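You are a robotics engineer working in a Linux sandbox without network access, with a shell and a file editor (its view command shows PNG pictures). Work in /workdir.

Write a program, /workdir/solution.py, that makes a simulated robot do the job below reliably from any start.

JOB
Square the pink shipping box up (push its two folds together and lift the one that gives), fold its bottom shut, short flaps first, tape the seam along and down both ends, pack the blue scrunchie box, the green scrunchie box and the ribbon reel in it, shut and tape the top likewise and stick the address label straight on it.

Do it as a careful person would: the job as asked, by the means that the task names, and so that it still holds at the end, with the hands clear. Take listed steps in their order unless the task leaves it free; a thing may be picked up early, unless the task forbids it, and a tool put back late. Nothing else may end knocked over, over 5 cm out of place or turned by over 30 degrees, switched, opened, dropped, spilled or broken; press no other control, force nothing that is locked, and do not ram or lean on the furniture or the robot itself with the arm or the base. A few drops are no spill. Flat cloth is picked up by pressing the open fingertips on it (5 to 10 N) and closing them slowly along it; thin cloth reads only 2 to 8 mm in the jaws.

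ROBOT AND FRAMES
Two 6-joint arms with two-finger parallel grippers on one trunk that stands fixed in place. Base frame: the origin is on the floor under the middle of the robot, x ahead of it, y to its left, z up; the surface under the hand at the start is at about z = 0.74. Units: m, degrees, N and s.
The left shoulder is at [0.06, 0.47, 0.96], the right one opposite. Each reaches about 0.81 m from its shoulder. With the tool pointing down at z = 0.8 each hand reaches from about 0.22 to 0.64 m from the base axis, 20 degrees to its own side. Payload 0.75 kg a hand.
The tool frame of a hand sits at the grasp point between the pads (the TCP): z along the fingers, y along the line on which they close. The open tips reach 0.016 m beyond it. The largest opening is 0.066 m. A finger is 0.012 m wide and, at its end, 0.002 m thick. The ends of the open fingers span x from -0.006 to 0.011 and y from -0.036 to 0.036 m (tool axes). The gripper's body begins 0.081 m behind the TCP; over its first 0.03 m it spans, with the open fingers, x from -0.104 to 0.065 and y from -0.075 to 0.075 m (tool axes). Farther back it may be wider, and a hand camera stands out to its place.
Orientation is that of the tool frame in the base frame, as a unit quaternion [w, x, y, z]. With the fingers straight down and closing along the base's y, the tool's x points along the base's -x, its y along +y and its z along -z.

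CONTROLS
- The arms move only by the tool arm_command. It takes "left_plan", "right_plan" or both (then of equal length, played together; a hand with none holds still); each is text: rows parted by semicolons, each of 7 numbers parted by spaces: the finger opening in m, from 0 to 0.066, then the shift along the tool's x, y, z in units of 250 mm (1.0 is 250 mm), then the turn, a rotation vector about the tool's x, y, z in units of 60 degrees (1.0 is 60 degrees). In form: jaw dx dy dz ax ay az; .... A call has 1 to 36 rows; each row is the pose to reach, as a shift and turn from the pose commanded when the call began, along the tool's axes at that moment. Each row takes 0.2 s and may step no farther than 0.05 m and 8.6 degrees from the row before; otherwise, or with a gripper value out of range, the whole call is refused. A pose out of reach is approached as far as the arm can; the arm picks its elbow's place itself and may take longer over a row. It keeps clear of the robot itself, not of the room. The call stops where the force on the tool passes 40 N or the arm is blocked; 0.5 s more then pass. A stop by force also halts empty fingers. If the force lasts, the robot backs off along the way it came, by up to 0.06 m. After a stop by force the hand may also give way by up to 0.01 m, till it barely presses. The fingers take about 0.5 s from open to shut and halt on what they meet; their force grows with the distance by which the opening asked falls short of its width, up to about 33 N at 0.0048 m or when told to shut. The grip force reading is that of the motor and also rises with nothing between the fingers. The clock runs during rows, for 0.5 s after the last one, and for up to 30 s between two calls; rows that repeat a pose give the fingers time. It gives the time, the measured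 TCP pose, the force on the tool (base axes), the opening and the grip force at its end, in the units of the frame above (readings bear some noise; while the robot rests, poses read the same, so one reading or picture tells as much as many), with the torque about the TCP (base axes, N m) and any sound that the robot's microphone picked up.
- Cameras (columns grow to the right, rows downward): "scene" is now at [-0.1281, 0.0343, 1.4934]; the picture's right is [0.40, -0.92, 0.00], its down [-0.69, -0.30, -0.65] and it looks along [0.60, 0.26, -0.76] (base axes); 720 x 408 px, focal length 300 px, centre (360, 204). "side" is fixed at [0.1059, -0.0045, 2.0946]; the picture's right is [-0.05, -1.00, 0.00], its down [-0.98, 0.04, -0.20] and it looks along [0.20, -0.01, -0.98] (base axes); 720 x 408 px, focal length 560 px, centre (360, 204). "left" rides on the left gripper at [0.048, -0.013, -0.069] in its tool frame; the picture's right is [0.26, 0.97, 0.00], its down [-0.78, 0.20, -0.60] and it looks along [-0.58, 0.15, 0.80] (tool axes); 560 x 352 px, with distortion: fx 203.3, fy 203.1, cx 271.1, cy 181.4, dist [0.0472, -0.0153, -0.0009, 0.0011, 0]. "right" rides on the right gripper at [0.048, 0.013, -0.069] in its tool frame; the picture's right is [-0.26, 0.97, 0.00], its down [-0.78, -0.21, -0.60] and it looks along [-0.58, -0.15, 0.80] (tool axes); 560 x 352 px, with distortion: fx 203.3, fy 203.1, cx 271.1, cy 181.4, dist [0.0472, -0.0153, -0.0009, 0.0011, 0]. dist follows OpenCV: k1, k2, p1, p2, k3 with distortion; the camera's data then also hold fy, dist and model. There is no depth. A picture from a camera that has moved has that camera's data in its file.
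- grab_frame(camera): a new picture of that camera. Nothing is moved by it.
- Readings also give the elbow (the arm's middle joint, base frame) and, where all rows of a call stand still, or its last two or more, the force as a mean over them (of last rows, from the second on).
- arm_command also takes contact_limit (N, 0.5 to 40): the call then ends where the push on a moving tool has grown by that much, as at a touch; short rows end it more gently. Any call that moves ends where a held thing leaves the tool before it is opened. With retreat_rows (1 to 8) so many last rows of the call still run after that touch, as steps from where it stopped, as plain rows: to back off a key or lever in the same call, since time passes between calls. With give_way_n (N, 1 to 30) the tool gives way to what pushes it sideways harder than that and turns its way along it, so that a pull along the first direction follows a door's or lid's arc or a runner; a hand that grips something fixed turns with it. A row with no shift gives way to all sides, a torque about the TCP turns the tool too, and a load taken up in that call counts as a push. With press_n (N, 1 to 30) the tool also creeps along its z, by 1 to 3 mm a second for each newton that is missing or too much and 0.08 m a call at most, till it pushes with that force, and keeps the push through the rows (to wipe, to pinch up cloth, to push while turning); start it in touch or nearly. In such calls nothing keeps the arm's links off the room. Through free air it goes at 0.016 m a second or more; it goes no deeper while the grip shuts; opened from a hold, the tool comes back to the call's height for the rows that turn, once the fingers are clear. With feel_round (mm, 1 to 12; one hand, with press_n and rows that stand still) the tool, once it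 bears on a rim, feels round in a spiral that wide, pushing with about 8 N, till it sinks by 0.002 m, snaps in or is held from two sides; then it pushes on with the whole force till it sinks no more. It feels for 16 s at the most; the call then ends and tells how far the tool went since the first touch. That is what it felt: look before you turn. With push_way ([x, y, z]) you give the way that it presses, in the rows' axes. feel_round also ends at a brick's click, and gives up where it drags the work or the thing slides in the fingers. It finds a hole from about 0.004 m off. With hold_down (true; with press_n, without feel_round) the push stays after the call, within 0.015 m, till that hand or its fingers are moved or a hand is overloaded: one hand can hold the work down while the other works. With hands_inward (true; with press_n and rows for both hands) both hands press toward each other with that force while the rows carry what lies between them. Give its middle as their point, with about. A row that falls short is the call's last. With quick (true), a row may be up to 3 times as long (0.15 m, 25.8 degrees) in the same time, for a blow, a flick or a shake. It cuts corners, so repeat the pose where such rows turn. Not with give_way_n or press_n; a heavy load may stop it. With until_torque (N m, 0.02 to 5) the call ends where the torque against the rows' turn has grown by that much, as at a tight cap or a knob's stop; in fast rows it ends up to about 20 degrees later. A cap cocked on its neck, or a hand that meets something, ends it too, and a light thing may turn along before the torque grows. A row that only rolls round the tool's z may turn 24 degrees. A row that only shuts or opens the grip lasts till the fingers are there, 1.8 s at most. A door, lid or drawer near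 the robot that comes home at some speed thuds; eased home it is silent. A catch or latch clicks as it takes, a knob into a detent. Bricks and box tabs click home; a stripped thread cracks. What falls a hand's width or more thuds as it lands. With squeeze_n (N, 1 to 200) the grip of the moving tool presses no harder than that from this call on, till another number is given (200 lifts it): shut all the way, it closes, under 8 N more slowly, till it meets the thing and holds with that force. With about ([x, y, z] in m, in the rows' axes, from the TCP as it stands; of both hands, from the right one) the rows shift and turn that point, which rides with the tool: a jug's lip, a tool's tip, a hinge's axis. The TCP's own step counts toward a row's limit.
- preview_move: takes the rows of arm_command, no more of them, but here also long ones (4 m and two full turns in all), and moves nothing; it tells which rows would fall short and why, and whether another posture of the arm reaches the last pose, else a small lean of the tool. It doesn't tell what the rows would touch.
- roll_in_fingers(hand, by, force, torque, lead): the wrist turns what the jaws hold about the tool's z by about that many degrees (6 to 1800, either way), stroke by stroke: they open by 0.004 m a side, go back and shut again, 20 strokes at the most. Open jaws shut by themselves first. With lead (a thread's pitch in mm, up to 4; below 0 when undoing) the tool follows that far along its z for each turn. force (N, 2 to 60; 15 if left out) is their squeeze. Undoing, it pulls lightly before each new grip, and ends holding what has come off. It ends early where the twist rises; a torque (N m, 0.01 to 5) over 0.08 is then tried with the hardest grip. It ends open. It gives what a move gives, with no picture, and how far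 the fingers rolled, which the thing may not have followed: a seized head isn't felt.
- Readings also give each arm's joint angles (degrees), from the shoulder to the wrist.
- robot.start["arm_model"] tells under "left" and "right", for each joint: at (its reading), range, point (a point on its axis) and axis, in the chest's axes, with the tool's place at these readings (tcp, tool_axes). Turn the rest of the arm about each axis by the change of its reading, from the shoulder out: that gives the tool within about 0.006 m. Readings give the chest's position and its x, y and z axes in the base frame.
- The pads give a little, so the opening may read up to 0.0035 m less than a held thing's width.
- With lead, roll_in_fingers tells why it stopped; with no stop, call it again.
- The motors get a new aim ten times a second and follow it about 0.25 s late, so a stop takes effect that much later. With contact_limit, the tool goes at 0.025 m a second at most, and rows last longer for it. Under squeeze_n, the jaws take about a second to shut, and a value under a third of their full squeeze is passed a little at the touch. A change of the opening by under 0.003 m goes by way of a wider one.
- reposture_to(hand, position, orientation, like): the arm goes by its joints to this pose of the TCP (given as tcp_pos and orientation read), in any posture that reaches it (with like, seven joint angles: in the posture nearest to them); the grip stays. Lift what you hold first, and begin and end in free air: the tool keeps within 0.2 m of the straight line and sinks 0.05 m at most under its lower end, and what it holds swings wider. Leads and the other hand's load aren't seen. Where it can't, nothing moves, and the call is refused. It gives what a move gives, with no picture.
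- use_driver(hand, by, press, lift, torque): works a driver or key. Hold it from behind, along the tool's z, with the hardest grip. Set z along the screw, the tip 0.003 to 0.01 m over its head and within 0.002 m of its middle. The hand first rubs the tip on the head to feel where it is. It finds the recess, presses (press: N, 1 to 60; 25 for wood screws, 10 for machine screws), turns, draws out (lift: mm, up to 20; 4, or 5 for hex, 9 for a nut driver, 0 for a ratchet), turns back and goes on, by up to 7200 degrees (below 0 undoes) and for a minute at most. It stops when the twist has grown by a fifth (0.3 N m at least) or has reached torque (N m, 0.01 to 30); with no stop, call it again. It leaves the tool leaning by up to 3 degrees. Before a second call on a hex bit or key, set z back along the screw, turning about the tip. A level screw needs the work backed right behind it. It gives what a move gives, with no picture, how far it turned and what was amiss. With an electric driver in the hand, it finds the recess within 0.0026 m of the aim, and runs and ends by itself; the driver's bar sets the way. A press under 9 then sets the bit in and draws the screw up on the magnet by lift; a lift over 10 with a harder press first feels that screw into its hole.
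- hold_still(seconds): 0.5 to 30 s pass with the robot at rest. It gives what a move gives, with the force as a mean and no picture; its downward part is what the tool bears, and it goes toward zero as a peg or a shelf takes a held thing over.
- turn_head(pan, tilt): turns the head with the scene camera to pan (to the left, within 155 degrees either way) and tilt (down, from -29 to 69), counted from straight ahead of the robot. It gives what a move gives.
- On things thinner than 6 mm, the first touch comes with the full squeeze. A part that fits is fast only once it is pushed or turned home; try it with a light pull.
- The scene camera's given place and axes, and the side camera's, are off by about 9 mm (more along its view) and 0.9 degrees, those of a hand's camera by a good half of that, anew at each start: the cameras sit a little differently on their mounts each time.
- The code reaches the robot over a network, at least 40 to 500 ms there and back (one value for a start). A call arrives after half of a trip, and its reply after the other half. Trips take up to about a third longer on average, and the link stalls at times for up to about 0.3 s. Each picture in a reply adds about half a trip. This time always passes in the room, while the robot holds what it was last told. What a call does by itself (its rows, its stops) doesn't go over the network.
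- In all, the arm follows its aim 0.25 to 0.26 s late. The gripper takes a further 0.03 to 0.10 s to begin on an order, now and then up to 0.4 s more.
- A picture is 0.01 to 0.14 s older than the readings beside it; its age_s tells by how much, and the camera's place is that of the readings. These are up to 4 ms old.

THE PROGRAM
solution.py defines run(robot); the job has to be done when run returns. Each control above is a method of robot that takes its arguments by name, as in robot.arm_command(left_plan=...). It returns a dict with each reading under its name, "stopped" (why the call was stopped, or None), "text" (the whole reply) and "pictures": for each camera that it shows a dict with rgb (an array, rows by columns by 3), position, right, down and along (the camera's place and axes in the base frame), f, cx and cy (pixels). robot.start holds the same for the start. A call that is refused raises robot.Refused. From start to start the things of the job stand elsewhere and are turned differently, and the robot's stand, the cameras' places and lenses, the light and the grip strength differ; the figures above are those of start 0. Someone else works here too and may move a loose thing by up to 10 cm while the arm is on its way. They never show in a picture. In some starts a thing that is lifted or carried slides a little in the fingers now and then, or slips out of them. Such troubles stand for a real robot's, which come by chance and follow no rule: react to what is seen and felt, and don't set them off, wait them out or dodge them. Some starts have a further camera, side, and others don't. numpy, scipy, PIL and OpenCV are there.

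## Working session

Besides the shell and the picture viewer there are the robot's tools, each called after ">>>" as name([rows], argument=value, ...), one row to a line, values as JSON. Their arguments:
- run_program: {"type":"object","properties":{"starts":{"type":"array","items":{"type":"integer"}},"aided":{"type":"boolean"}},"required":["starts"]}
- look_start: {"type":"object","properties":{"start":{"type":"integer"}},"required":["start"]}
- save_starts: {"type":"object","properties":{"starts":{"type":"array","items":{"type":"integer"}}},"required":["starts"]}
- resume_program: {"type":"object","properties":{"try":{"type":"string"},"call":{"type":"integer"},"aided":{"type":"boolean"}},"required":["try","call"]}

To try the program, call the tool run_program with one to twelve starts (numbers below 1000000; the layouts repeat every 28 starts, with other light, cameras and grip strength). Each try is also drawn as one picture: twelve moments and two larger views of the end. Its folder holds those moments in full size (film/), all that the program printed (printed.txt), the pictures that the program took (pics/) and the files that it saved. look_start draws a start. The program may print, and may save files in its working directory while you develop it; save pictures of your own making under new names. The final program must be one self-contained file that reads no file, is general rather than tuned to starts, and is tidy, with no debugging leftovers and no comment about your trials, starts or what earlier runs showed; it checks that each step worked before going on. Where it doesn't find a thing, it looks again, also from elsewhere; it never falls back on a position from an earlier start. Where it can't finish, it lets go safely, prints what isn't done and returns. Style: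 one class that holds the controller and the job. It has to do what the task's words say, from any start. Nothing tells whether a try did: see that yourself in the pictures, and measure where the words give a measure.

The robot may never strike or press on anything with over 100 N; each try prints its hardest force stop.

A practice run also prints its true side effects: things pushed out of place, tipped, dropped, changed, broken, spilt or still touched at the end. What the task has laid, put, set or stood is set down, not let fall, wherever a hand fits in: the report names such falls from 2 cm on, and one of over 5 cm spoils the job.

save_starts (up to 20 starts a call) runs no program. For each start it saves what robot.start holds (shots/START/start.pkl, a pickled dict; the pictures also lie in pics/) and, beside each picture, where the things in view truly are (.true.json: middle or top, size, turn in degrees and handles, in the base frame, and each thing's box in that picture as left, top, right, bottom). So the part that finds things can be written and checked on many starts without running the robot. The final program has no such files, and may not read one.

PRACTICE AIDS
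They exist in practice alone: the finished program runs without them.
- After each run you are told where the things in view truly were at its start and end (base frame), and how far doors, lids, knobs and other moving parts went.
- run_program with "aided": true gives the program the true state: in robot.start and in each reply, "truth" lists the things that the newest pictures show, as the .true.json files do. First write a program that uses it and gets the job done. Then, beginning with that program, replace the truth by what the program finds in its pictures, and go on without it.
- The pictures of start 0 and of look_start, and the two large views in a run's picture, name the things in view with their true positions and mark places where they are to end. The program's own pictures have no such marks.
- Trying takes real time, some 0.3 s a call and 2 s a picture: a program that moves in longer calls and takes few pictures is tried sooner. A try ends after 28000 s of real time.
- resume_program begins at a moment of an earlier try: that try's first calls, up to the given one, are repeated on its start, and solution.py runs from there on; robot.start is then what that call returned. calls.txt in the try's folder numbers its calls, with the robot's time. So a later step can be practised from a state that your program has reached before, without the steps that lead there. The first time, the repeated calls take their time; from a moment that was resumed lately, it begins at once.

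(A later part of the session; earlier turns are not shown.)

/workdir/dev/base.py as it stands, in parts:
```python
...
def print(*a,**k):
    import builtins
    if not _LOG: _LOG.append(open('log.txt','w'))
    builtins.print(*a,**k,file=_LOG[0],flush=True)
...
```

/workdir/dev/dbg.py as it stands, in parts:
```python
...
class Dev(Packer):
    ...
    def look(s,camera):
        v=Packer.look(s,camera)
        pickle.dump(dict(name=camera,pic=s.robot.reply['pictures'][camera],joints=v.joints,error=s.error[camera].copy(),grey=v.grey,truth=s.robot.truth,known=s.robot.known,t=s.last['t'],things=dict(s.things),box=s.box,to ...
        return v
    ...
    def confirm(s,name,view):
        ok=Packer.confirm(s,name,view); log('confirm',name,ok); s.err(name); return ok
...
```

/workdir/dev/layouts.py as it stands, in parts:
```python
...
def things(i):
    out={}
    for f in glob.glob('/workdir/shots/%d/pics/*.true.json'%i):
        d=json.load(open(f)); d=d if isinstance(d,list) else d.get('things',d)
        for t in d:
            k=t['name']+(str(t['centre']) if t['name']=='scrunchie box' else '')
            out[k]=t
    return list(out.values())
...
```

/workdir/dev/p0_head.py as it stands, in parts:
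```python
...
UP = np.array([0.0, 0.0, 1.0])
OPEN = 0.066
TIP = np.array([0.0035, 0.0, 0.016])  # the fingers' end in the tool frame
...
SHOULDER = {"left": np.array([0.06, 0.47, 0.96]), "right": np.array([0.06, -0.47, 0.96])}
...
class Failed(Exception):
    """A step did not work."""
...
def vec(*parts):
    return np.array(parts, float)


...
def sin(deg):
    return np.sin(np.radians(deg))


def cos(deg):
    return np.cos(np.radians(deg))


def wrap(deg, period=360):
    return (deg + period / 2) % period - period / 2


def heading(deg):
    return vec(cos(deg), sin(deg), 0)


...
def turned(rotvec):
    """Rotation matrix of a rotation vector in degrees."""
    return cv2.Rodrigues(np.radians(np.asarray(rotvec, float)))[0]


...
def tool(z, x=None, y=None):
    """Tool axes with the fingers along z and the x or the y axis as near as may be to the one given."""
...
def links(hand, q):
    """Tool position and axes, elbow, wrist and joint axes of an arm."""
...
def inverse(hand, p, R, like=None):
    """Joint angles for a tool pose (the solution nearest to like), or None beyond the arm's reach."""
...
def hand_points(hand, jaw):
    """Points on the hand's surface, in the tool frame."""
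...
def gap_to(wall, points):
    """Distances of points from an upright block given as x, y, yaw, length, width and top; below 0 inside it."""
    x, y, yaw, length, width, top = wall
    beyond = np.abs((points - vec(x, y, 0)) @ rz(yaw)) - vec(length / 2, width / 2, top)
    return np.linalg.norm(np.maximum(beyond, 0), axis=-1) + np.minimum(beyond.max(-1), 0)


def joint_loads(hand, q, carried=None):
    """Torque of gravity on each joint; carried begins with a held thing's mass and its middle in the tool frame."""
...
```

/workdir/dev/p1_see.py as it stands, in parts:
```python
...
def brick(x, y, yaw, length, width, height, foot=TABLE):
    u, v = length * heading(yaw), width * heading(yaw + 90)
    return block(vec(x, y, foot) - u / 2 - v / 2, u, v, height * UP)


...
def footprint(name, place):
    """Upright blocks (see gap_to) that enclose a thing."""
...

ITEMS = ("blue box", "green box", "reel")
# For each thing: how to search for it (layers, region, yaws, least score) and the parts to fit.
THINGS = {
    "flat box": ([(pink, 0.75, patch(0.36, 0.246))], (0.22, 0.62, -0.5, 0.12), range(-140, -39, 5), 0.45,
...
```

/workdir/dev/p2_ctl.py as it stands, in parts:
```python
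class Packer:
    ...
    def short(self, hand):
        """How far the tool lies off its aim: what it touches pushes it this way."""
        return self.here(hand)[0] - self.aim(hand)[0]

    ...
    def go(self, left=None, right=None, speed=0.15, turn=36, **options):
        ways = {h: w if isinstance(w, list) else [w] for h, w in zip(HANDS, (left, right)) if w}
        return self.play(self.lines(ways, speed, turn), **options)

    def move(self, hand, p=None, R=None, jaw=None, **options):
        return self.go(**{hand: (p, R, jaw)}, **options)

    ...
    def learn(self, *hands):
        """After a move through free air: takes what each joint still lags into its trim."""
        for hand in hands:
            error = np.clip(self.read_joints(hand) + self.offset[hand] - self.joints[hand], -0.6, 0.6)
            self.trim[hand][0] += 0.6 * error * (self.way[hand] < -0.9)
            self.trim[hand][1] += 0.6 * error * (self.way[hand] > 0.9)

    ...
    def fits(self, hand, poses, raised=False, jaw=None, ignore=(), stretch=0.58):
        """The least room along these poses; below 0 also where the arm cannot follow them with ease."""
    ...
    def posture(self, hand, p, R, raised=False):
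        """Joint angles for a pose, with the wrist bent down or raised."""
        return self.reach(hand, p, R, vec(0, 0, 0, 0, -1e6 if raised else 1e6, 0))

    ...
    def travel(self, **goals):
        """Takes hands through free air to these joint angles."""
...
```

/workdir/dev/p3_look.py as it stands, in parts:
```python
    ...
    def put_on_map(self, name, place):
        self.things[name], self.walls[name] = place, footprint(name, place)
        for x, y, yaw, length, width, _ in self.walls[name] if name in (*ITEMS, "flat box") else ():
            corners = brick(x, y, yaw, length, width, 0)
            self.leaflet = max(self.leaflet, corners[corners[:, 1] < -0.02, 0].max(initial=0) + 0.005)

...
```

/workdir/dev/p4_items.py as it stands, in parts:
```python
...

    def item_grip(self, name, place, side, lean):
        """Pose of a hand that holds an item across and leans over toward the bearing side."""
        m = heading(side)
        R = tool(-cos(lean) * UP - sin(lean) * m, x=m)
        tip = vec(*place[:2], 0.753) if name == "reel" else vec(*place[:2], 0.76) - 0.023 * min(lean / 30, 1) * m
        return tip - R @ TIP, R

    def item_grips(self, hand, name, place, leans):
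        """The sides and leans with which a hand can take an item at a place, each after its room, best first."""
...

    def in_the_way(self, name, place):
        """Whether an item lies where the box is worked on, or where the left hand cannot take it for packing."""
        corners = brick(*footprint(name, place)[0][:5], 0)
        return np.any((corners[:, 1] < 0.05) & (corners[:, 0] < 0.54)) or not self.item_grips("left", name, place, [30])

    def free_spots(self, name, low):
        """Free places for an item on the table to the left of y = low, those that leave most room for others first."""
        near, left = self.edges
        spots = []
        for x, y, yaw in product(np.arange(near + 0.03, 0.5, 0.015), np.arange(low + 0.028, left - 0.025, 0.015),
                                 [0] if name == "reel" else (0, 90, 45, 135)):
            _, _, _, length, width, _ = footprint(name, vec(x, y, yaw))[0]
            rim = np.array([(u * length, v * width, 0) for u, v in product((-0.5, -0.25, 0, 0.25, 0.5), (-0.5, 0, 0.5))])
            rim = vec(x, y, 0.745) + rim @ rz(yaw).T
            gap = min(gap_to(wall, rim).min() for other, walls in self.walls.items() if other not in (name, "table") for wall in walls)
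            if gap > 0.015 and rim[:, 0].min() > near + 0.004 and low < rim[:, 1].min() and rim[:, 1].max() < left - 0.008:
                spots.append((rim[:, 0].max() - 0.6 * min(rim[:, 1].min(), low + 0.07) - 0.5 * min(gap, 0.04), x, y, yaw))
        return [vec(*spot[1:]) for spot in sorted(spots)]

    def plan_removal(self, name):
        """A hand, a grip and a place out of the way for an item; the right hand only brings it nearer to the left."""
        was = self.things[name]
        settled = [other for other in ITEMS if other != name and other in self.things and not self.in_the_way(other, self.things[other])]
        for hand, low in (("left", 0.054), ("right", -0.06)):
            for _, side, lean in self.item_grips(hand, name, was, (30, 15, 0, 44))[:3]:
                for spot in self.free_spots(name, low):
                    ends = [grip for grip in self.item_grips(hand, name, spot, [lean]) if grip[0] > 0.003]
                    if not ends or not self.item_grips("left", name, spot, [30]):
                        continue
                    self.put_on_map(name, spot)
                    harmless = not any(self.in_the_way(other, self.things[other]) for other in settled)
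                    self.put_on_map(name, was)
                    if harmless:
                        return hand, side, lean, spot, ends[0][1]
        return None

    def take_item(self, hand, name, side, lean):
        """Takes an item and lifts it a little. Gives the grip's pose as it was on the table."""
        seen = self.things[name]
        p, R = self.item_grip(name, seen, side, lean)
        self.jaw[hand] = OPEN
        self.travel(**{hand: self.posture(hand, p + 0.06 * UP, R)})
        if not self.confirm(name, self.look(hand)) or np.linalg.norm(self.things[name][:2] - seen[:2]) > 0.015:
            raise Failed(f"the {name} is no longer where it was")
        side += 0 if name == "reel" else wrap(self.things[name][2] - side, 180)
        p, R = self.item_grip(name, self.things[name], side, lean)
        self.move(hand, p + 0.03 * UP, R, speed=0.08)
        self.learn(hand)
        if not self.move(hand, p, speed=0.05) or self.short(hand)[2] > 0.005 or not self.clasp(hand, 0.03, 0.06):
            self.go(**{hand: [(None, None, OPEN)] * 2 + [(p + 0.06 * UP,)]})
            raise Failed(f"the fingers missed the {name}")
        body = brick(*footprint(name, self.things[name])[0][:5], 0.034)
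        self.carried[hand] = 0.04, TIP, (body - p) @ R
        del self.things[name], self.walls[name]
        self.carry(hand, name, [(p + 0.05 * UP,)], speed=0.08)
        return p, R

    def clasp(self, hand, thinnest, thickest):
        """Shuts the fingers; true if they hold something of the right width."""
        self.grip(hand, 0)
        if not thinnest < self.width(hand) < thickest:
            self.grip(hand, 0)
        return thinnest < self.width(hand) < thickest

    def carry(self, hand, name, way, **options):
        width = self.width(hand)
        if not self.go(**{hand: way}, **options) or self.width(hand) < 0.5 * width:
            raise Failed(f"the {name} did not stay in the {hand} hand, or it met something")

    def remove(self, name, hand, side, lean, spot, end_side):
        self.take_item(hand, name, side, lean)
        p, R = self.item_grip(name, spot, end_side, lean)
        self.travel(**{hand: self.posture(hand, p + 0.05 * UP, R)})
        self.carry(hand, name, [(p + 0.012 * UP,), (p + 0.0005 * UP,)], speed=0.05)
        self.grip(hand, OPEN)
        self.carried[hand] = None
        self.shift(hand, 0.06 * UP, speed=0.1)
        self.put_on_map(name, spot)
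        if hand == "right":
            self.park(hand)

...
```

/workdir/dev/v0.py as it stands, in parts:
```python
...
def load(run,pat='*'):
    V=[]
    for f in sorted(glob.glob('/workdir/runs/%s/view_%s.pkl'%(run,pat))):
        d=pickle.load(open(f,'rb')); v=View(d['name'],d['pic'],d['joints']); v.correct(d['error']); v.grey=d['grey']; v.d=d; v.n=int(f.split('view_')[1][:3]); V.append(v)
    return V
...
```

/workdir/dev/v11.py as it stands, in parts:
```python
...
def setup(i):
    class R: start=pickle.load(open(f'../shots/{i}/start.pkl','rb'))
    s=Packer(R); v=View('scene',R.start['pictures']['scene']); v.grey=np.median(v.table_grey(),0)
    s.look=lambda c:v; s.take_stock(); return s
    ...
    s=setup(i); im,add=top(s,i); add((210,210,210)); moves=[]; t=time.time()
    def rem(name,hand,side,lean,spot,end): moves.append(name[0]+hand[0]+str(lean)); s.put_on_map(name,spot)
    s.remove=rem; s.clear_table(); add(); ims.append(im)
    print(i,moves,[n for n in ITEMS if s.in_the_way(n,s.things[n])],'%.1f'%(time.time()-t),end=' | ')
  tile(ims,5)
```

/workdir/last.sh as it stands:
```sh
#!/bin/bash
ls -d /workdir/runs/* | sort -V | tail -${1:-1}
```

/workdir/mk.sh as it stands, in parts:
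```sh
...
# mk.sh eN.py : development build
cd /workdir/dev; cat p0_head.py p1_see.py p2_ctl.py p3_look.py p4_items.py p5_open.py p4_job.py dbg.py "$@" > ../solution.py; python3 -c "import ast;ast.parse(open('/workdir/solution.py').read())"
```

>>> run_program(starts=[8,1,21], aided=true)

```text
start 8: the program ran to its end; ended at 149 s after 63 calls; force stops 0; side effects: none; picture: runs/063_start8/film.png
truly, at the start (base frame, m): pink shipping box middle [0.417, -0.193, 0.742], turned -90.0 degrees; scrunchie box middle [0.335, 0.12, 0.757], turned 90.0 degrees; pink shipping box inside top [0.375, -0.193, 0.818], turned -90.0 degrees; scrunchie box middle [0.463, 0.136, 0.757], turned -70.0 degrees; ribbon reel middle [0.458, -0.046, 0.753], turned 25.0 degrees; address label middle [0.58, 0.082, 0.816], turned -90.0 degrees; pink shipping box left bottom flap middle [0.335, -0.163, 0.748], turned to 0.0 degrees (shut 90.0, open 0.0); pink shipping box left wall middle [0.417, -0.163, 0.748], turned to 2.0 degrees (shut 90.0, open 0.0); pink shipping box front bottom flap middle [0.331, -0.193, 0.742], turned to 0.0 degrees (shut 90.0, open 0.0); pink shipping box left top flap middle [0.499, -0.163, 0.748], turned to 0.0 degrees (shut 90.0, open 0.0); pink shipping box front top flap middle [0.503, -0.193, 0.742], turned to 0.0 degrees (shut 90.0, open 0.0); pink shipping box back wall middle [0.417, -0.343, 0.751], turned to 178.0 degrees (shut 90.0, open 0.0); pink shipping box back bottom flap middle [0.331, -0.343, 0.751], turned to 0.0 degrees (shut 90.0, open 0.0); pink shipping box back top flap middle [0.503, -0.343, 0.751], turned to 0.0 degrees (shut 90.0, open 0.0); label feeder middle [0.633, 0.082, 0.777], turned -90.0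 degrees; shipping box leaflet middle [0.766, -0.238, 0.873], turned -90.0 degrees
truly, at the end (base frame, m): pink shipping box middle [0.43, -0.107, 0.742], turned -91.0 degrees; scrunchie box middle [0.335, 0.12, 0.757], turned 90.0 degrees; pink shipping box inside top [0.388, -0.107, 0.818], turned -91.0 degrees; scrunchie box middle [0.463, 0.136, 0.757], turned -70.0 degrees; ribbon reel middle [0.267, 0.202, 0.753], turned -126.0 degrees; address label middle [0.58, 0.082, 0.816], turned -90.0 degrees; pink shipping box back bottom flap middle [0.342, -0.256, 0.751], turned to 0.0 degrees (shut 90.0, open 0.0); yellow rag middle [0.544, 0.508, 0.863], its own corners [[0.454, 0.58, 0.863], [0.472, 0.423, 0.863], [0.628, 0.438, 0.866], [0.611, 0.594, 0.863]], 100% lying open; pink shipping box back wall middle [0.428, -0.257, 0.751], turned to 178.0 degrees (shut 90.0, open 0.0); red tape gun middle [0.441, -0.569, 0.769], turned 10.0 degrees; pink shipping box back top flap middle [0.515, -0.258, 0.751], turned to 0.0 degrees (shut 90.0, open 0.0)
truly, parts that move: pink shipping box left bottom flap turns from 90 (shut) to 0 (open) degrees: 0 at the start, 0 to 0 on the way, 0 at the end; pink shipping box left wall turns from 90 (shut) to 0 (open) degrees: 2 at the start, 2 to 2 on the way, 2 at the end; pink shipping box front bottom flap turns from 90 (shut) to 0 (open) degrees: 0 at the start, 0 to 0.1 on the way, 0.1 at the end; pink shipping box left top flap turns from 90 (shut) to 0 (open) degrees: 0 at the start, 0 to 0 on the way, 0 at the end; pink shipping box front top flap turns from 90 (shut) to 0 (open) degrees: 0 at the start, 0 to 0.1 on the way, 0.1 at the end; pink shipping box back wall turns from 90 (shut) to 0 (open) degrees: 178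 at the start, 178 to 178 on the way, 178 at the end; pink shipping box back bottom flap turns from 90 (shut) to 0 (open) degrees: 0 at the start, 0 to 0 on the way, 0 at the end; pink shipping box back top flap turns from 90 (shut) to 0 (open) degrees: 0 at the start, 0 to 0 on the way, 0 at the end

start 1: the program ran to its end; ended at 160 s after 74 calls; force stops 0; side effects: none; picture: runs/063_start1/film.png
truly, at the start (base frame, m): pink shipping box middle [0.355, -0.207, 0.742], turned -100.0 degrees; scrunchie box middle [0.403, 0.029, 0.757], turned 100.0 degrees; pink shipping box inside top [0.314, -0.2, 0.818], turned -100.0 degrees; scrunchie box middle [0.278, 0.009, 0.757], turned 45.0 degrees; ribbon reel middle [0.313, 0.13, 0.753], turned -120.0 degrees; address label middle [0.516, 0.077, 0.816], turned -87.0 degrees; pink shipping box left wall middle [0.36, -0.177, 0.748], turned to 2.0 degrees (shut 90.0, open 0.0); pink shipping box left top flap middle [0.442, -0.192, 0.748], turned to 0.0 degrees (shut 90.0, open 0.0); pink shipping box front top flap middle [0.44, -0.222, 0.742], turned to 0.0 degrees (shut 90.0, open 0.0); pink shipping box left bottom flap middle [0.279, -0.163, 0.748], turned to 0.0 degrees (shut 90.0, open 0.0); pink shipping box front bottom flap middle [0.27, -0.192, 0.742], turned to 0.0 degrees (shut 90.0, open 0.0); pink shipping box back wall middle [0.329, -0.354, 0.751], turned to 178.0 degrees (shut 90.0, open 0.0); pink shipping box back top flap middle [0.414, -0.369, 0.751], turned to 0.0 degrees (shut 90.0, open 0.0); pink shipping box back bottom flap middle [0.244, -0.34, 0.751], turned to 0.0 degrees (shut 90.0, open 0.0); label feeder middle [0.569, 0.08, 0.777], turned -87.0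 degrees; shipping box leaflet middle [0.688, -0.254, 0.873], turned -85.0 degrees
truly, at the end (base frame, m): pink shipping box middle [0.409, -0.105, 0.742], turned -101.0 degrees; scrunchie box middle [0.278, 0.204, 0.757], turned -2.0 degrees; pink shipping box inside top [0.368, -0.097, 0.818], turned -101.0 degrees; scrunchie box middle [0.383, 0.175, 0.757], turned -92.0 degrees; ribbon reel middle [0.313, 0.13, 0.753], turned -120.0 degrees; address label middle [0.516, 0.077, 0.816], turned -87.0 degrees; yellow rag middle [0.494, 0.508, 0.863], its own corners [[0.404, 0.58, 0.863], [0.422, 0.423, 0.863], [0.578, 0.438, 0.866], [0.561, 0.594, 0.863]], 100% lying open; red tape gun middle [0.363, -0.55, 0.769], turned 13.0 degrees; pink shipping box right bottom flap middle [0.294, -0.266, 0.744], turned to -0.0 degrees (shut 90.0, open 0.0); pink shipping box back bottom flap middle [0.296, -0.236, 0.751], turned to 0.0 degrees (shut 90.0, open 0.0); pink shipping box right wall middle [0.375, -0.282, 0.744], turned to 2.0 degrees (shut 90.0, open 0.0); pink shipping box back wall middle [0.381, -0.252, 0.751], turned to 178.0 degrees (shut 90.0, open 0.0); pink shipping box back top flap middle [0.466, -0.268, 0.751], turned to 0.0 degrees (shut 90.0, open 0.0); desk lamp middle [0.651, 0.38, 1.088], turned -90.0 degrees
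truly, parts that move: pink shipping box left wall turns from 90 (shut) to 0 (open) degrees: 2 at the start, 2 to 2 on the way, 2 at the end; pink shipping box left top flap turns from 90 (shut) to 0 (open) degrees: 0 at the start, 0 to 0 on the way, 0 at the end; pink shipping box front top flap turns from 90 (shut) to 0 (open) degrees: 0 at the start, 0 to 0.1 on the way, 0.1 at the end; pink shipping box left bottom flap turns from 90 (shut) to 0 (open) degrees: 0 at the start, 0 to 0 on the way, 0 at the end; pink shipping box front bottom flap turns from 90 (shut) to 0 (open) degrees: 0 at the start, 0 to 0.1 on the way, 0.1 at the end; pink shipping box back wall turns from 90 (shut) to 0 (open) degrees: 178 at the start, 178 to 178 on the way, 178 at the end; pink shipping box back top flap turns from 90 (shut) to 0 (open) degrees: 0 at the start, 0 to 0 on the way, 0 at the end; pink shipping box back bottom flap turns from 90 (shut) to 0 (open) degrees: 0 at the start, 0 to 0 on the way, 0 at the end

start 21: the program ran to its end; ended at 176 s after 74 calls; force stops 0; side effects: none; picture: runs/063_start21/film.png
truly, at the start (base frame, m): pink shipping box middle [0.42, -0.095, 0.742], turned -95.0 degrees; scrunchie box middle [0.372, 0.221, 0.757], turned -132.0 degrees; pink shipping box inside top [0.378, -0.092, 0.818], turned -95.0 degrees; scrunchie box middle [0.276, 0.091, 0.757], turned 98.0 degrees; ribbon reel middle [0.464, 0.075, 0.753], turned 130.0 degrees; address label middle [0.54, 0.195, 0.816], turned -95.0 degrees; pink shipping box left bottom flap middle [0.34, -0.058, 0.748], turned to 0.0 degrees (shut 90.0, open 0.0); pink shipping box front bottom flap middle [0.334, -0.088, 0.742], turned to 0.0 degrees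 (shut 90.0, open 0.0); label feeder middle [0.593, 0.19, 0.777], turned -95.0 degrees; pink shipping box left wall middle [0.422, -0.065, 0.748], turned to 2.0 degrees (shut 90.0, open 0.0); pink shipping box back bottom flap middle [0.321, -0.237, 0.751], turned to 0.0 degrees (shut 90.0, open 0.0); pink shipping box back wall middle [0.407, -0.245, 0.751], turned to 178.0 degrees (shut 90.0, open 0.0); pink shipping box left top flap middle [0.505, -0.072, 0.748], turned to 0.0 degrees (shut 90.0, open 0.0); pink shipping box front top flap middle [0.506, -0.103, 0.742], turned to 0.0 degrees (shut 90.0, open 0.0); pink shipping box back top flap middle [0.493, -0.252, 0.751], turned to 0.0 degrees (shut 90.0, open 0.0); desk lamp middle [0.651, 0.48, 1.088], turned -90.0 degrees
truly, at the end (base frame, m): pink shipping box middle [0.429, -0.039, 0.742], turned -95.0 degrees; scrunchie box middle [0.372, 0.221, 0.757], turned -132.0 degrees; pink shipping box inside top [0.387, -0.035, 0.818], turned -95.0 degrees; scrunchie box middle [0.273, 0.282, 0.757], turned -89.0 degrees; ribbon reel middle [0.272, 0.142, 0.753], turned 36.0 degrees; address label middle [0.54, 0.195, 0.816], turned -95.0 degrees; red tape gun middle [0.356, -0.426, 0.769], turned 4.0 degrees; pink shipping box right bottom flap middle [0.331, -0.211, 0.744], turned to -0.0 degrees (shut 90.0, open 0.0); yellow rag middle [0.493, 0.608, 0.863], its own corners [[0.404, 0.68, 0.863], [0.422, 0.523, 0.863], [0.578, 0.538, 0.866], [0.561, 0.694, 0.863]], 100% lying open; pink shipping box back bottom flap middle [0.33, -0.181, 0.751], turned to 0.0 degrees (shut 90.0, open 0.0); pink shipping box right wall middle [0.414, -0.219, 0.744], turned to 2.0 degrees (shut 90.0, open 0.0); small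 gear middle [0.317, -0.672, 0.762], turned -90.0 degrees; pink shipping box back wall middle [0.416, -0.188, 0.751], turned to 178.0 degrees (shut 90.0, open 0.0); bridge pillar middle [0.392, -0.672, 0.756], turned -90.0 degrees; thrust collar middle [0.237, -0.692, 0.745], turned -90.0 degrees
truly, parts that move: pink shipping box left bottom flap turns from 90 (shut) to 0 (open) degrees: 0 at the start, 0 to 0 on the way, 0 at the end; pink shipping box front bottom flap turns from 90 (shut) to 0 (open) degrees: 0 at the start, 0 to 0.1 on the way, 0.1 at the end; pink shipping box left wall turns from 90 (shut) to 0 (open) degrees: 2 at the start, 2 to 2 on the way, 2 at the end; pink shipping box back bottom flap turns from 90 (shut) to 0 (open) degrees: 0 at the start, 0 to 0 on the way, 0 at the end; pink shipping box back wall turns from 90 (shut) to 0 (open) degrees: 178 at the start, 178 to 178 on the way, 178 at the end; pink shipping box left top flap turns from 90 (shut) to 0 (open) degrees: 0 at the start, 0 to 0 on the way, 0 at the end; pink shipping box front top flap turns from 90 (shut) to 0 (open) degrees: 0 at the start, 0 to 0.1 on the way, 0.1 at the end; pink shipping box back top flap turns from 90 (shut) to 0 (open) degrees: 0 at the start, 0 to 0 on the way, 0 at the end
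```

```bash
cd /workdir; for r in $(./last.sh 3); do echo $r; cut -c1-220 $r/log.txt; done
```

```text
/workdir/runs/063_start1
   ERR flat box [-6 -6] -0.8 | blue box [-3 -10] 0.3 | green box [2 -7] -0.5 | reel [-1 -14] 0.0 | gun [-0 3] -1.8 | label [-9 -13] 89.9
   ERR flat box [1 -1] 0.7 | blue box [-1 -2] -0.0 | green box [1 -2] 0.0 | reel [-2 -5] 0.0 | gun [8 0] -0.4 | label [-5 -2] 89.7
[-1.5 -0.4 -0.3 4.1 1.1 1.9 -4.6 -1.6 10.1 -0.1 -0.0 -0.0] [0.5 0.2 -0.3 -1.9 0.2 -1.7 -1.2 3.6 6.9 -0.7 0.5 0.6] [-2.9 -1.7 -15.2 0.1 -0.3 -0.7] t92
== checkpoint a call 41
remove blue box [0.402 0.027 99.981] ('left', np.float64(99.98118858516831), 30, array([0.28 , 0.202, 0.   ]), np.float64(0.0)) t92
confirm blue box True
   ERR blue box [-1 -3] 0.7
remove green box [0.279 0.007 45.009] ('left', np.float64(45.008503236004344), 30, array([ 0.385,  0.172, 90.   ]), np.float64(270.0)) t117
confirm green box True
   ERR green box [-0 -1] 2.1
   ERR flat box [1 -1] 0.7 | reel [-2 -5] 0.0 | gun [8 -0] 0.8 | label [-5 -2] 89.7 | blue box [-106 28] -87.8 | green box [-2 -3] 3.2
== checkpoint b call 63
[0.343 -0.282 -99.287] [0.390 -0.180 -99.287]
   #63 before BOX [0.355 -0.207 0.742] yaw -100.0 tilt 0 Lw=2
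#65 t148 r [0.346 -0.282 0.780] e [-1.0 0.8 -0.2] [0.1 -0.1 0.1] F [2 1 4] w0.0 q [33 20 123 2 37 35]
#66 t149 r [0.346 -0.282 0.771] e [-2.7 -0.4 -0.9] [-0.3 0.5 -0.1] F [-3 -1 4] w0.0 q [33 22 123 2 36 35]
   #66 z BOX [0.355 -0.207 0.742] yaw -100.0 tilt 0 Lw=2
#67 t149 r [0.346 -0.282 0.768] e [-2.1 -0.2 0.8] [-0.3 0.4 -0.1] F [-2 -1 8] w0.0 q [33 22 123 2 35 35]
   #67 z BOX [0.355 -0.207 0.742] yaw -100.0 tilt 0 Lw=2
#68 t150 r [0.346 -0.282 0.765] e [-1.6 0.1 3.6] [-0.2 0.3 -0.2] F [-3 -3 16] w0.0 q [33 22 123 2 35 35]
   #68 z BOX [0.356 -0.206 0.742] yaw -100.0 tilt 0 Lw=2
#69 t151 r [0.346 -0.282 0.762] e [-1.2 0.2 6.5] [-0.1 0.2 -0.2] F [-6 -3 24] w0.0 q [33 22 123 2 35 35]
   #69 z BOX [0.356 -0.206 0.742] yaw -100.0 tilt 0 Lw=2
#70 t152 r [0.360 -0.251 0.762] e [4.2 -1.3 6.8] [0.3 -0.6 -0.4] F [-9 -10 16] w0.0 q [35 26 116 2 38 38]
   #70 slid BOX [0.376 -0.177 0.742] yaw -101.0 tilt 0 Lw=2
#71 t155 r [0.393 -0.180 0.762] e [3.8 0.0 6.7] [0.1 -0.8 -0.5] F [-7 -10 12] w0.0 q [40 35 98 1 47 43]
   #71 slid BOX [0.409 -0.105 0.742] yaw -101.0 tilt 0 Lw=2
#72 t156 r [0.393 -0.180 0.808] e [0.4 0.1 1.6] [0.1 -0.3 -0.1] F [-0 -1 -6] w0.0 q [41 30 97 2 53 43]
   #72 up BOX [0.409 -0.105 0.742] yaw -101.0 tilt 0 Lw=2
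   ERR flat box [-0 -1] 1.1
[0.395 -0.179 -99.885]
   #74 after BOX [0.409 -0.105 0.742] yaw -101.0 tilt 0
== checkpoint c call 74
/workdir/runs/063_start8
   ERR flat box [5 -23] 0.3 | blue box [7 -19] -0.0 | green box [8 -20] 0.8 | reel [7 -19] 0.0 | gun [12 -30] 2.2 | label [6 -21] 89.9
   ERR flat box [-4 0] 0.4 | blue box [-2 -0] 0.2 | green box [-2 0] 0.9 | reel [-4 1] 0.0 | gun [3 -1] 2.4 | label [-5 -1] -89.8
[0.8 0.0 -0.1 -1.3 -0.2 0.6 -5.0 1.3 4.7 0.7 0.4 1.0] [-0.8 0.2 -0.3 1.5 1.6 -2.1 -5.1 -3.6 9.0 -0.9 -0.2 0.1] [-6.2 1.3 0.0 -0.5 -0.8 -0.0] t93
== checkpoint a call 39
remove reel [0.454 -0.045 0.000] ('left', 120, 30, array([0.265, 0.202, 0.   ]), 330) t93
confirm reel True
   ERR reel [-0 -0] 0.0
   ERR flat box [-4 0] 0.4 | blue box [-2 0] 0.1 | green box [-2 0] 0.9 | gun [3 -1] 2.9 | label [-5 -1] -89.9 | reel [-2 -0] 0.0
== checkpoint b call 52
[0.413 -0.268 -89.582] [0.420 -0.180 -89.582]
   #52 before BOX [0.417 -0.193 0.742] yaw -90.0 tilt 0 Lw=2
#54 t137 r [0.417 -0.268 0.780] e [-1.0 0.5 0.2] [-0.3 0.1 0.1] F [3 3 4] w0.0 q [31 29 106 -2 44 32]
#55 t138 r [0.417 -0.268 0.771] e [-0.9 0.6 -0.5] [0.0 0.2 0.1] F [2 1 4] w0.0 q [30 30 106 -1 42 31]
   #55 z BOX [0.417 -0.193 0.742] yaw -90.0 tilt 0 Lw=2
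#56 t139 r [0.417 -0.268 0.768] e [-0.8 0.5 0.3] [0.0 0.2 0.1] F [0 1 7] w0.0 q [30 31 106 -1 42 31]
   #56 z BOX [0.417 -0.193 0.742] yaw -90.0 tilt 0 Lw=2
#57 t139 r [0.417 -0.268 0.765] e [-0.3 0.7 3.2] [0.1 0.1 0.1] F [-1 0 14] w0.0 q [30 31 106 -1 42 31]
   #57 z BOX [0.417 -0.193 0.742] yaw -90.0 tilt 0 Lw=2
#58 t140 r [0.417 -0.268 0.762] e [0.2 0.9 6.2] [0.2 -0.1 0.1] F [-2 -2 20] w0.0 q [30 30 107 -1 41 31]
   #58 z BOX [0.418 -0.193 0.742] yaw -90.0 tilt 0 Lw=2
#59 t141 r [0.419 -0.242 0.762] e [5.0 -3.3 6.4] [0.3 -0.8 -0.1] F [-8 -9 11] w0.0 q [33 32 103 -2 43 34]
   #59 slid BOX [0.426 -0.170 0.742] yaw -90.0 tilt 0 Lw=2
#60 t143 r [0.423 -0.180 0.762] e [5.9 -1.7 6.5] [0.3 -0.9 -0.1] F [-8 -10 10] w0.0 q [39 38 91 -2 48 41]
   #60 slid BOX [0.431 -0.107 0.742] yaw -90.0 tilt 0 Lw=2
#61 t145 r [0.423 -0.180 0.808] e [0.7 0.1 0.7] [0.2 -0.0 0.0] F [-1 -0 -7] w0.0 q [39 33 91 -1 54 40]
   #61 up BOX [0.430 -0.107 0.742] yaw -91.0 tilt 0 Lw=2
   ERR flat box [-4 -0] 1.0
[0.425 -0.182 -90.047]
   #63 after BOX [0.430 -0.107 0.742] yaw -91.0 tilt 0
== checkpoint c call 63
/workdir/runs/063_start21
   ERR flat box [1 -3] -0.2 | blue box [8 -6] -2.7 | green box [8 -3] -0.1 | reel [2 -6] 0.0 | gun [3 1] 1.0 | label [2 -9] 89.4
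   ERR flat box [4 2] 0.2 | blue box [7 0] -1.8 | green box [7 2] 0.1 | reel [4 1] 0.0 | gun [7 2] 1.7 | label [3 -1] 89.8
[0.2 -0.1 -0.0 -0.8 -0.7 2.5 -9.0 -0.2 2.6 -0.2 -0.2 -0.3] [-0.5 0.2 -0.4 1.7 -0.4 -2.7 -6.2 1.0 9.0 -0.4 -0.1 -0.0] [-0.8 -1.4 -5.5 -0.0 -0.3 -0.4] t104
== checkpoint a call 41
remove green box [0.283 0.093 98.136] ('left', np.float64(278.13640192654356), 30, array([ 0.277,  0.277, 90.   ]), np.float64(90.0)) t104
confirm green box True
   ERR green box [4 2] 0.8
remove reel [0.468 0.076 0.000] ('left', 150, 30, array([0.277, 0.142, 0.   ]), 60) t133
confirm reel True
   ERR reel [5 3] 0.0
   ERR flat box [4 2] 0.2 | blue box [106 -61] -44.8 | gun [7 3] 0.7 | label [3 -1] 89.8 | green box [8 3] -1.0 | reel [7 2] 0.0
== checkpoint b call 63
[0.417 -0.168 -94.849] [0.420 -0.110 -94.849]
   #63 before BOX [0.420 -0.095 0.742] yaw -95.0 tilt 0
#65 t164 r [0.421 -0.168 0.780] e [0.3 0.2 0.7] [-0.2 -0.1 0.1] F [2 1 4] w0.0 q [41 37 90 -2 54 43]
#66 t166 r [0.421 -0.168 0.771] e [-0.0 -0.1 -0.3] [0.0 -0.2 -0.1] F [3 2 4] w0.0 q [40 38 90 -2 52 43]
   #66 z BOX [0.420 -0.095 0.742] yaw -95.0 tilt 0 Lw=2
#67 t166 r [0.421 -0.168 0.768] e [-1.1 0.1 0.2] [0.1 0.1 -0.1] F [-1 -0 6] w0.0 q [40 39 90 -1 52 43]
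   #67 z BOX [0.420 -0.095 0.742] yaw -95.0 tilt 0 Lw=2
#68 t167 r [0.421 -0.168 0.765] e [-0.9 0.2 3.1] [0.1 -0.0 -0.1] F [-3 -1 11] w0.0 q [40 39 90 -2 52 43]
   #68 z BOX [0.420 -0.095 0.742] yaw -95.0 tilt 0 Lw=2
#69 t168 r [0.421 -0.168 0.762] e [-0.1 0.7 6.1] [0.3 -0.2 -0.1] F [-3 -2 16] w0.0 q [41 39 90 -2 51 43]
   #69 z BOX [0.421 -0.095 0.742] yaw -95.0 tilt 0 Lw=2
#70 t169 r [0.421 -0.151 0.762] e [4.7 -1.0 6.2] [0.5 -0.5 -0.1] F [-9 -11 8] w0.0 q [42 41 86 -2 53 44]
   #70 slid BOX [0.427 -0.079 0.742] yaw -95.0 tilt 0 Lw=2
#71 t171 r [0.423 -0.110 0.762] e [5.4 -2.2 5.9] [0.3 -0.4 -0.0] F [-9 -12 8] w0.0 q [45 46 76 -2 58 47]
   #71 slid BOX [0.429 -0.039 0.742] yaw -95.0 tilt 0 Lw=2
#72 t172 r [0.423 -0.110 0.808] e [2.1 0.1 2.8] [0.2 -0.5 0.0] F [-1 -1 -6] w0.0 q [45 41 76 -2 63 47]
   #72 up BOX [0.429 -0.039 0.742] yaw -95.0 tilt 0 Lw=2
   ERR flat box [4 2] 0.2
[0.427 -0.112 -94.760]
   #74 after BOX [0.429 -0.039 0.742] yaw -95.0 tilt 0
== checkpoint c call 74
```

```bash
cd /workdir; for r in $(./last.sh 3); do ls -l --time-style=+%T $r | awk '{print $6,$7}' | grep -E "view_00|ck_|film.png|log" | tr '\n' ' '; echo; done; cat > dev/v13.py <<'EOF'
from v0 import *
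D=[]
for f in glob.glob('/workdir/runs/063*/forces.pkl'):
    with open(f,'rb') as fh:
        while True:
            try: D.append(pickle.load(fh))
            except EOFError: break
X=[];Y=[];L=[]
for d in D:
    h=d['h']; q=d['q']; qc=inverse(h,*d['sent'],q); p,R,el,wr,ax=links(h,q); piv=np.array([SHOULDER[h]]*2+[el,wr,wr,wr])
    tau=-((np.cross(p-piv,d['F'])+d['T'])*ax).sum(1)
    X.append(tau); Y.append(qc-q); L.append(joint_loads(h,q))
X,Y,L=map(np.array,(X,Y,L))
for j in range(6):
    A=np.column_stack([X[:,j],L[:,j],np.ones(len(X))]); c=np.linalg.lstsq(A,Y[:,j],rcond=None)[0]
    print(j,c.round(3),'res',(A@c-Y[:,j]).std().round(3),'sd tau',X[:,j].std().round(2),'sd y',Y[:,j].std().round(2))
EOF
cd dev; python3 v13.py; head -c 600 ../runs/063_start8/calls.txt
```

```text
17:58:56 ck_a.pkl 18:00:01 ck_b.pkl 18:00:32 ck_c.pkl 00:00:00 film.png 18:00:32 log.txt 17:56:22 view_005_scene.pkl 17:56:26 view_006_scene.pkl 17:56:44 view_009_left.pkl 
17:58:46 ck_a.pkl 17:59:28 ck_b.pkl 17:59:53 ck_c.pkl 00:00:00 film.png 17:59:53 log.txt 17:56:19 view_005_scene.pkl 17:56:22 view_006_scene.pkl 17:56:32 view_008_left.pkl 
17:59:03 ck_a.pkl 18:00:08 ck_b.pkl 18:00:43 ck_c.pkl 00:00:00 film.png 18:00:43 log.txt 17:56:22 view_005_scene.pkl 17:56:25 view_006_scene.pkl 17:56:40 view_009_left.pkl 
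0 [0.04 0.   0.02] res 0.2 sd tau 0.83 sd y 0.2
1 [ 0.36  0.04 -1.08] res 0.767 sd tau 1.88 sd y 1.02
2 [ 0.16 -0.1   0.03] res 0.282 sd tau 2.44 sd y 0.48
3 [ 0.07 -1.05 -0.  ] res 0.226 sd tau 0.28 sd y 0.29
4 [ 0.02 -0.3  -0.11] res 0.382 sd tau 1.7 sd y 0.39
5 [ 1.23 -0.28  0.04] res 0.311 sd tau 0.04 sd y 0.32
1 1.2 s turn_head
2 2.0 s reposture_to
3 2.8 s reposture_to
4 5.8 s arm_command
5 5.9 s grab_frame
6 7.0 s grab_frame
7 13.9 s arm_command
8 14.0 s grab_frame
9 17.8 s arm_command
10 17.9 s grab_frame
11 21.3 s arm_command
12 21.4 s grab_frame
13 27.2 s arm_command
14 27.2 s grab_frame
15 29.6 s arm_command
16 29.7 s grab_frame
17 35.9 s arm_command
18 36.0 s grab_frame
19 39.4 s arm_command
20 39.4 s grab_frame
21 45.9 s arm_command
22 51.6 s arm_command
23 51.6 s grab_frame
24 55.9 s arm_command
25 55.9 s grab_frame
26 60.8 s arm_command
27 65.7 s arm_command
28 65.8 s grab_frame
29 70.2 s a
```

```bash
cd /workdir/dev; cat > v14.py <<'EOF'
from v0 import *
from layouts import things
exec(open('p2_ctl.py').read()+open('p3_look.py').read()+open('p4_items.py').read()+open('p5_open.py').read())
exec(open('v11.py').read().split('\n',3)[3].split("if __name__")[0])
for i,n in ((18,'blue box'),(27,'green box'),(12,'blue box'),(20,'blue box')):
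    s=setup(i); print(i,np.round(s.edges,3),{k:v.round(3).tolist() for k,v in s.things.items() if k not in('gun','flat box')})
    print('  L grips',[(round(a,3),round(b),c) for a,b,c in s.item_grips('left',n,s.things[n],(30,15,0,44))])
    sp=s.free_spots(n,0.054); print('  spots',len(sp),[(x.round(3).tolist(),[(round(a,3),round(b),c) for a,b,c in s.item_grips('left',n,x,(30,15,0))]) for x in sp[:3]])
    pl=s.things[n]
    for side in(pl[2],pl[2]+180):
        for lean in(0,15,30,44):
            p,R=s.item_grip(n,pl,side,lean); pts=p+hand_points('left',OPEN)@R.T
            g={k:min(gap_to(w,pts).min() for w in ws) for k,ws in s.walls.items() if k not in(n,'table')}; k=min(g,key=g.get)
            q=inverse('left',p,R); print('     ',round(side),lean,k,round(g[k],3),'far %.3f'%np.linalg.norm(p-.2*R[:,2]-SHOULDER['left']),None if q is None else q.round())
EOF
python3 v14.py
```

```text
18 [0.2  0.23] {'blue box': [0.281, 0.027, 111.684], 'green box': [0.33, 0.156, 98.596], 'reel': [0.451, -0.048, 0.0], 'label': [0.439, 0.139, 1.454]}
  L grips [(np.float64(0.017), 112, 0), (np.float64(0.013), 112, 15), (np.float64(0.006), 112, 30)]
  spots 8 [([0.241, 0.157, 90.0], []), ([0.241, 0.142, 90.0], []), ([0.241, 0.127, 90.0], [])]
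      112 0 platform 0.024 far 0.499 [64. 43. 81. -0. 57. -5.]
      112 15 platform 0.015 far 0.454 [63. 37. 94.  2. 34. -7.]
      112 30 platform 0.006 far 0.413 [ 63.  34. 105.  15.  11. -20.]
      112 44 platform -0.005 far 0.373 [  62.   34.  115.  161.   14. -166.]
      292 0 platform 0.022 far 0.492 [ 63.  41.  83.  -0.  56. 175.]
      292 15 platform 0.025 far 0.536 [ 64.  50.  67.  -1.  78. 176.]
      292 30 platform 0.027 far 0.577 [ 64.  62.  47.  -2. 101. 176.]
      292 44 flat box 0.029 far 0.620 None
27 [0.21 0.19] {'blue box': [0.331, 0.137, 90.88], 'green box': [0.428, -0.044, 167.629], 'reel': [0.451, 0.078, 0.0], 'label': [0.563, 0.04, -1.025]}
  L grips [(np.float64(0.019), 168, 30), (np.float64(0.017), 168, 44)]
  spots 7 [([0.257, 0.127, 90.0], [(np.float64(0.005), 90, 15), (np.float64(0.004), 90, 0), (np.float64(0.003), 270, 15), (np.float64(0.002), 270, 0)]), ([0.257, 0.112, 90.0], [(np.float64(0.005), 90, 15), (np.float64(0.004), 90, 0), (np.float64(0.003), 270, 15), (np.float64(0.002), 270, 0)]), ([0.437, 0.157, 0.0], [])]
      168 0 reel 0.053 far 0.635 None
      168 15 reel 0.051 far 0.603 [ 57.  72.  23. -11.  74.  47.]
      168 30 reel 0.049 far 0.574 [ 60.  61.  49. -28.  52.  61.]
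      168 44 reel 0.042 far 0.548 [ 63.  58.  62. -53.  42.  86.]
      348 0 reel 0.053 far 0.630 None
      348 15 label 0.049 far 0.663 None
      348 30 label 0.044 far 0.696 None
      348 44 label 0.024 far 0.731 None
12 [0.21 0.22] {'blue box': [0.241, 0.094, 93.579], 'green box': [0.324, 0.172, 90.129], 'reel': [0.529, -0.112, 0.0], 'label': [0.525, 0.069, 0.415]}
  L grips []
  spots 62 [([0.257, 0.127, 90.0], []), ([0.257, 0.112, 90.0], [(np.float64(0.004), 90, 15), (np.float64(-0.0), 270, 15)]), ([0.392, 0.157, 90.0], [])]
      94 0 platform -0.009 far 0.421 [ 64.  31. 103.  -0.  46. -22.]
      94 15 platform -0.01 far 0.380 [ 62.  27. 114.  14.  27. -36.]
      94 30 platform -0.01 far 0.343 [ 59.  26. 122.  71.  14. -95.]
      94 44 platform -0.021 far 0.308 [  55.   28.  130.  129.   27. -155.]
      274 0 platform -0.01 far 0.414 [ 64.  30. 105.  -0.  45. 158.]
      274 15 platform -0.01 far 0.456 [ 66.  37.  94.  -6.  64. 163.]
      274 30 platform -0.007 far 0.494 [ 68.  45.  82.  -9.  82. 165.]
      274 44 platform -0.02 far 0.536 [ 69.  56.  67. -12. 100. 165.]
20 [0.23 0.33] {'blue box': [0.51, 0.268, -1.204], 'green box': [0.325, 0.092, 160.195], 'reel': [0.3, 0.246, 0.0], 'label': [0.48, 0.16, -4.534]}
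  L grips []
  spots 60 [([0.378, 0.202, 90.0], [(np.float64(0.017), 90, 30), (np.float64(0.015), 90, 15), (np.float64(0.011), 270, 30), (np.float64(0.01), 90, 0), (np.float64(0.01), 270, 15), (np.float64(0.01), 270, 0)]), ([0.378, 0.217, 90.0], [(np.float64(0.013), 90, 30), (np.float64(0.011), 90, 0), (np.float64(0.01), 90, 15), (np.float64(0.01), 270, 15), (np.float64(0.009), 270, 0), (np.float64(0.009), 270, 30)]), ([0.378, 0.232, 90.0], [(np.float64(0.011), 90, 0), (np.float64(0.01), 90, 15), (np.float64(0.009), 90, 30), (np.float64(0.009), 270, 30), (np.float64(0.009), 270, 15), (np.float64(0.007), 270, 0)])]
      -1 0 label -0.001 far 0.491 [  24.   41.   83.   -0.   56. -157.]
      -1 15 label -0.003 far 0.532 [  22.   49.   69.    6.   76. -161.]
      -1 30 label -0.007 far 0.570 [  21.   60.   51.   10.   97. -162.]
      -1 44 label -0.007 far 0.612 None
      179 0 label -0.001 far 0.497 [24. 42. 81. -0. 57. 23.]
      179 15 label -0.003 far 0.456 [ 26.  37.  94. -11.  36.  33.]
      179 30 label -0.004 far 0.419 [ 28.  35. 104. -43.  20.  66.]
      179 44 label -0.001 far 0.384 [  31.   35.  113. -109.   22.  133.]
```

```bash
cd /workdir/dev; python3 - <<'EOF'
s=open('p4_items.py').read()
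a=s.index('    def item_grip(');b=s.index('    def in_the_way')
s=s[:a]+'''    def item_grip(self, name, place, side, lean, tilt):
        """Pose of a hand that holds an item across, leans over toward the bearing side and tilts across that."""
        m = heading(side)
        R = turned(tilt * m) @ tool(-cos(lean) * UP - sin(lean) * m, x=m)
        tip = vec(*place[:2], 0.753) if name == "reel" else vec(*place[:2], 0.76 - 0.00025 * abs(tilt)) - 0.023 * min(lean / 30, 1) * m
        return tip - R @ TIP, R

    def item_grips(self, hand, name, place, leans):
        """The grips (side, lean, tilt) with which a hand can take an item at a place, each after its merit, best first."""
        found = []
        for side, lean in product(range(0, 360, 30) if name == "reel" else (place[2], place[2] + 180), leans):
            for tilt in (0,) if name == "reel" else (0, -15, 15):
                p, R = self.item_grip(name, place, side, lean, tilt)
                room = self.fits(hand, [(p, R), (p + 0.06 * UP, R)], jaw=OPEN, ignore=(name, "table"), stretch=0.585)
                if room > 0.004:
                    twist = abs(self.posture(hand, p, R)[5])
                    found.append((min(room, 0.02) - 2e-5 * twist - 1e-4 * abs(lean - 30) - 3e-4 * abs(tilt), (side, lean, tilt)))
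                if room > 0.012:
                    break
        return sorted(found, reverse=True)

'''+s[b:]
a=s.index('    def plan_removal(');b=s.index('    def clasp')
s=s[:a]+'''    def plan_removal(self, name):
        """A hand, a grip, and a place out of the way with the grip there; the right hand only brings an item nearer to the left."""
        was = self.things[name]
        settled = [other for other in ITEMS if other != name and other in self.things and not self.in_the_way(other, self.things[other])]
        hand = "left" if self.item_grips("left", name, was, LEANS) else "right"
        spots = self.free_spots(name, 0.054 if hand == "left" else -0.06)
        options = []
        for merit, grip in self.item_grips(hand, name, was, LEANS)[:3]:
            for spot in spots:
                ends = self.item_grips(hand, name, spot, grip[1:2])
                later = ends and self.item_grips("left", name, spot, [30])
                if later:
                    self.put_on_map(name, spot)
                    if not any(self.in_the_way(other, self.things[other]) for other in settled):
                        options.append((min(merit, ends[0][0], later[0][0], 0.006), -len(options), (hand, grip, spot, ends[0][1])))
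                    self.put_on_map(name, was)
                    if options and options[-1][0] == min(merit, 0.006):
                        break
        return max(options)[2] if options else None

    def take_item(self, hand, name, grip):
        """Takes an item and lifts it a little."""
        seen = self.things[name]
        p, R = self.item_grip(name, seen, *grip)
        self.jaw[hand] = OPEN
        self.travel(**{hand: self.posture(hand, p + 0.06 * UP, R)})
        if not self.confirm(name, self.look(hand)) or np.linalg.norm(self.things[name][:2] - seen[:2]) > 0.015:
            raise Failed(f"the {name} is no longer where it was")
        side = grip[0] + (0 if name == "reel" else wrap(self.things[name][2] - grip[0], 180))
        p, R = self.item_grip(name, self.things[name], side, *grip[1:])
        self.move(hand, p + 0.03 * UP, R, speed=0.08)
        self.learn(hand)
        if not self.move(hand, p, speed=0.05) or self.short(hand)[2] > 0.005 or not self.clasp(hand, 0.03, 0.06):
            self.go(**{hand: [(None, None, OPEN)] * 2 + [(p + 0.06 * UP,)]})
            raise Failed(f"the fingers missed the {name}")
        level = self.item_grip(name, self.things[name], side, grip[1], 0)
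        body = brick(*footprint(name, self.things[name])[0][:5], 0.034)
        self.carried[hand] = 0.04, TIP, (body - level[0]) @ level[1]
        del self.things[name], self.walls[name]
        self.carry(hand, name, [(p + 0.05 * UP,)], speed=0.08)

'''+s[b:]
s=s.replace('''    def remove(self, name, hand, side, lean, spot, end_side):
        self.take_item(hand, name, side, lean)
        p, R = self.item_grip(name, spot, end_side, lean)
''','''    def remove(self, name, hand, grip, spot, end_grip):
        self.take_item(hand, name, grip)
        p, R = self.item_grip(name, spot, *end_grip)
        p = p + 0.0006 * abs(end_grip[2]) * UP
''')
s=s.replace("np.arange(near + 0.03, 0.5, 0.015), np.arange(low + 0.028, left - 0.025, 0.015)","np.arange(near + 0.032, 0.5, 0.012), np.arange(low + 0.028, left - 0.025, 0.012)")
open('p4_items.py','w').write(s)
s=open('p1_see.py').read()
s=s.replace('ITEMS = ("blue box", "green box", "reel")\n','ITEMS = ("blue box", "green box", "reel")\nLEANS = (30, 15, 0, 44)\n')
open('p1_see.py','w').write(s)
s=open('v11.py').read()
s=s.replace("def rem(name,hand,side,lean,spot,end): moves.append(name[0]+hand[0]+str(lean))","def rem(name,hand,g,spot,end): moves.append(name[0]+hand[0]+'%d/%d/%d'%(g[1],g[2],end[2]))").replace("print(i,moves,","print(i,' '.join(moves),")
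open('v11.py','w').write(s)
EOF
time python3 v11.py
```

```text
0  [] 0.0 | 1 bl15/0/0 gl30/0/0 [] 1.0 | 2 bl30/0/15 gr30/0/-15 gl30/15/0 [] 1.4 | 3  [] 0.0 | 4 bl0/0/15 [] 0.6 | 5 gl30/0/15 [] 0.5 | 6 gl30/0/15 rl30/0/0 [] 0.6 | 7 bl30/0/15 rl44/0/0 [] 0.8 | 8 bl30/0/15 rl30/0/0 [] 0.8 | 9 rl30/0/0 [] 0.3 | 10 bl15/0/0 [] 1.5 | 11 bl30/0/-15 rl30/0/0 [] 1.1 | 12 bl0/15/15 rr30/0/0 rl30/0/0 [] 1.2 | 13 gl15/-15/15 [] 0.9 | 14 bl15/0/15 gl30/0/0 [] 1.8 | 15 bl30/15/0 rr44/0/0 rl30/0/0 [] 0.8 | 16 gl30/-15/0 rl30/0/0 [] 0.8 | 17 bl30/0/15 rl30/0/0 [] 0.9 | 18 bl30/15/-15 ['reel'] 0.8 | 19 gl30/15/15 bl30/0/-15 rl15/0/0 [] 1.6 | 20 gl30/0/15 ['blue box'] 2.1 | 21 gl30/0/15 rl30/0/0 [] 1.3 | 22  [] 0.0 | 23 gl30/0/15 [] 0.7 | 24 bl30/0/-15 rl30/0/0 [] 1.1 | 25 gl30/0/0 rl30/0/0 [] 1.2 | 26 gr30/15/-15 gl0/0/0 [] 1.6 | 27 gl30/0/-15 [] 0.8 | 
real	0m55.610s
user	0m55.386s
sys	0m0.252s
```

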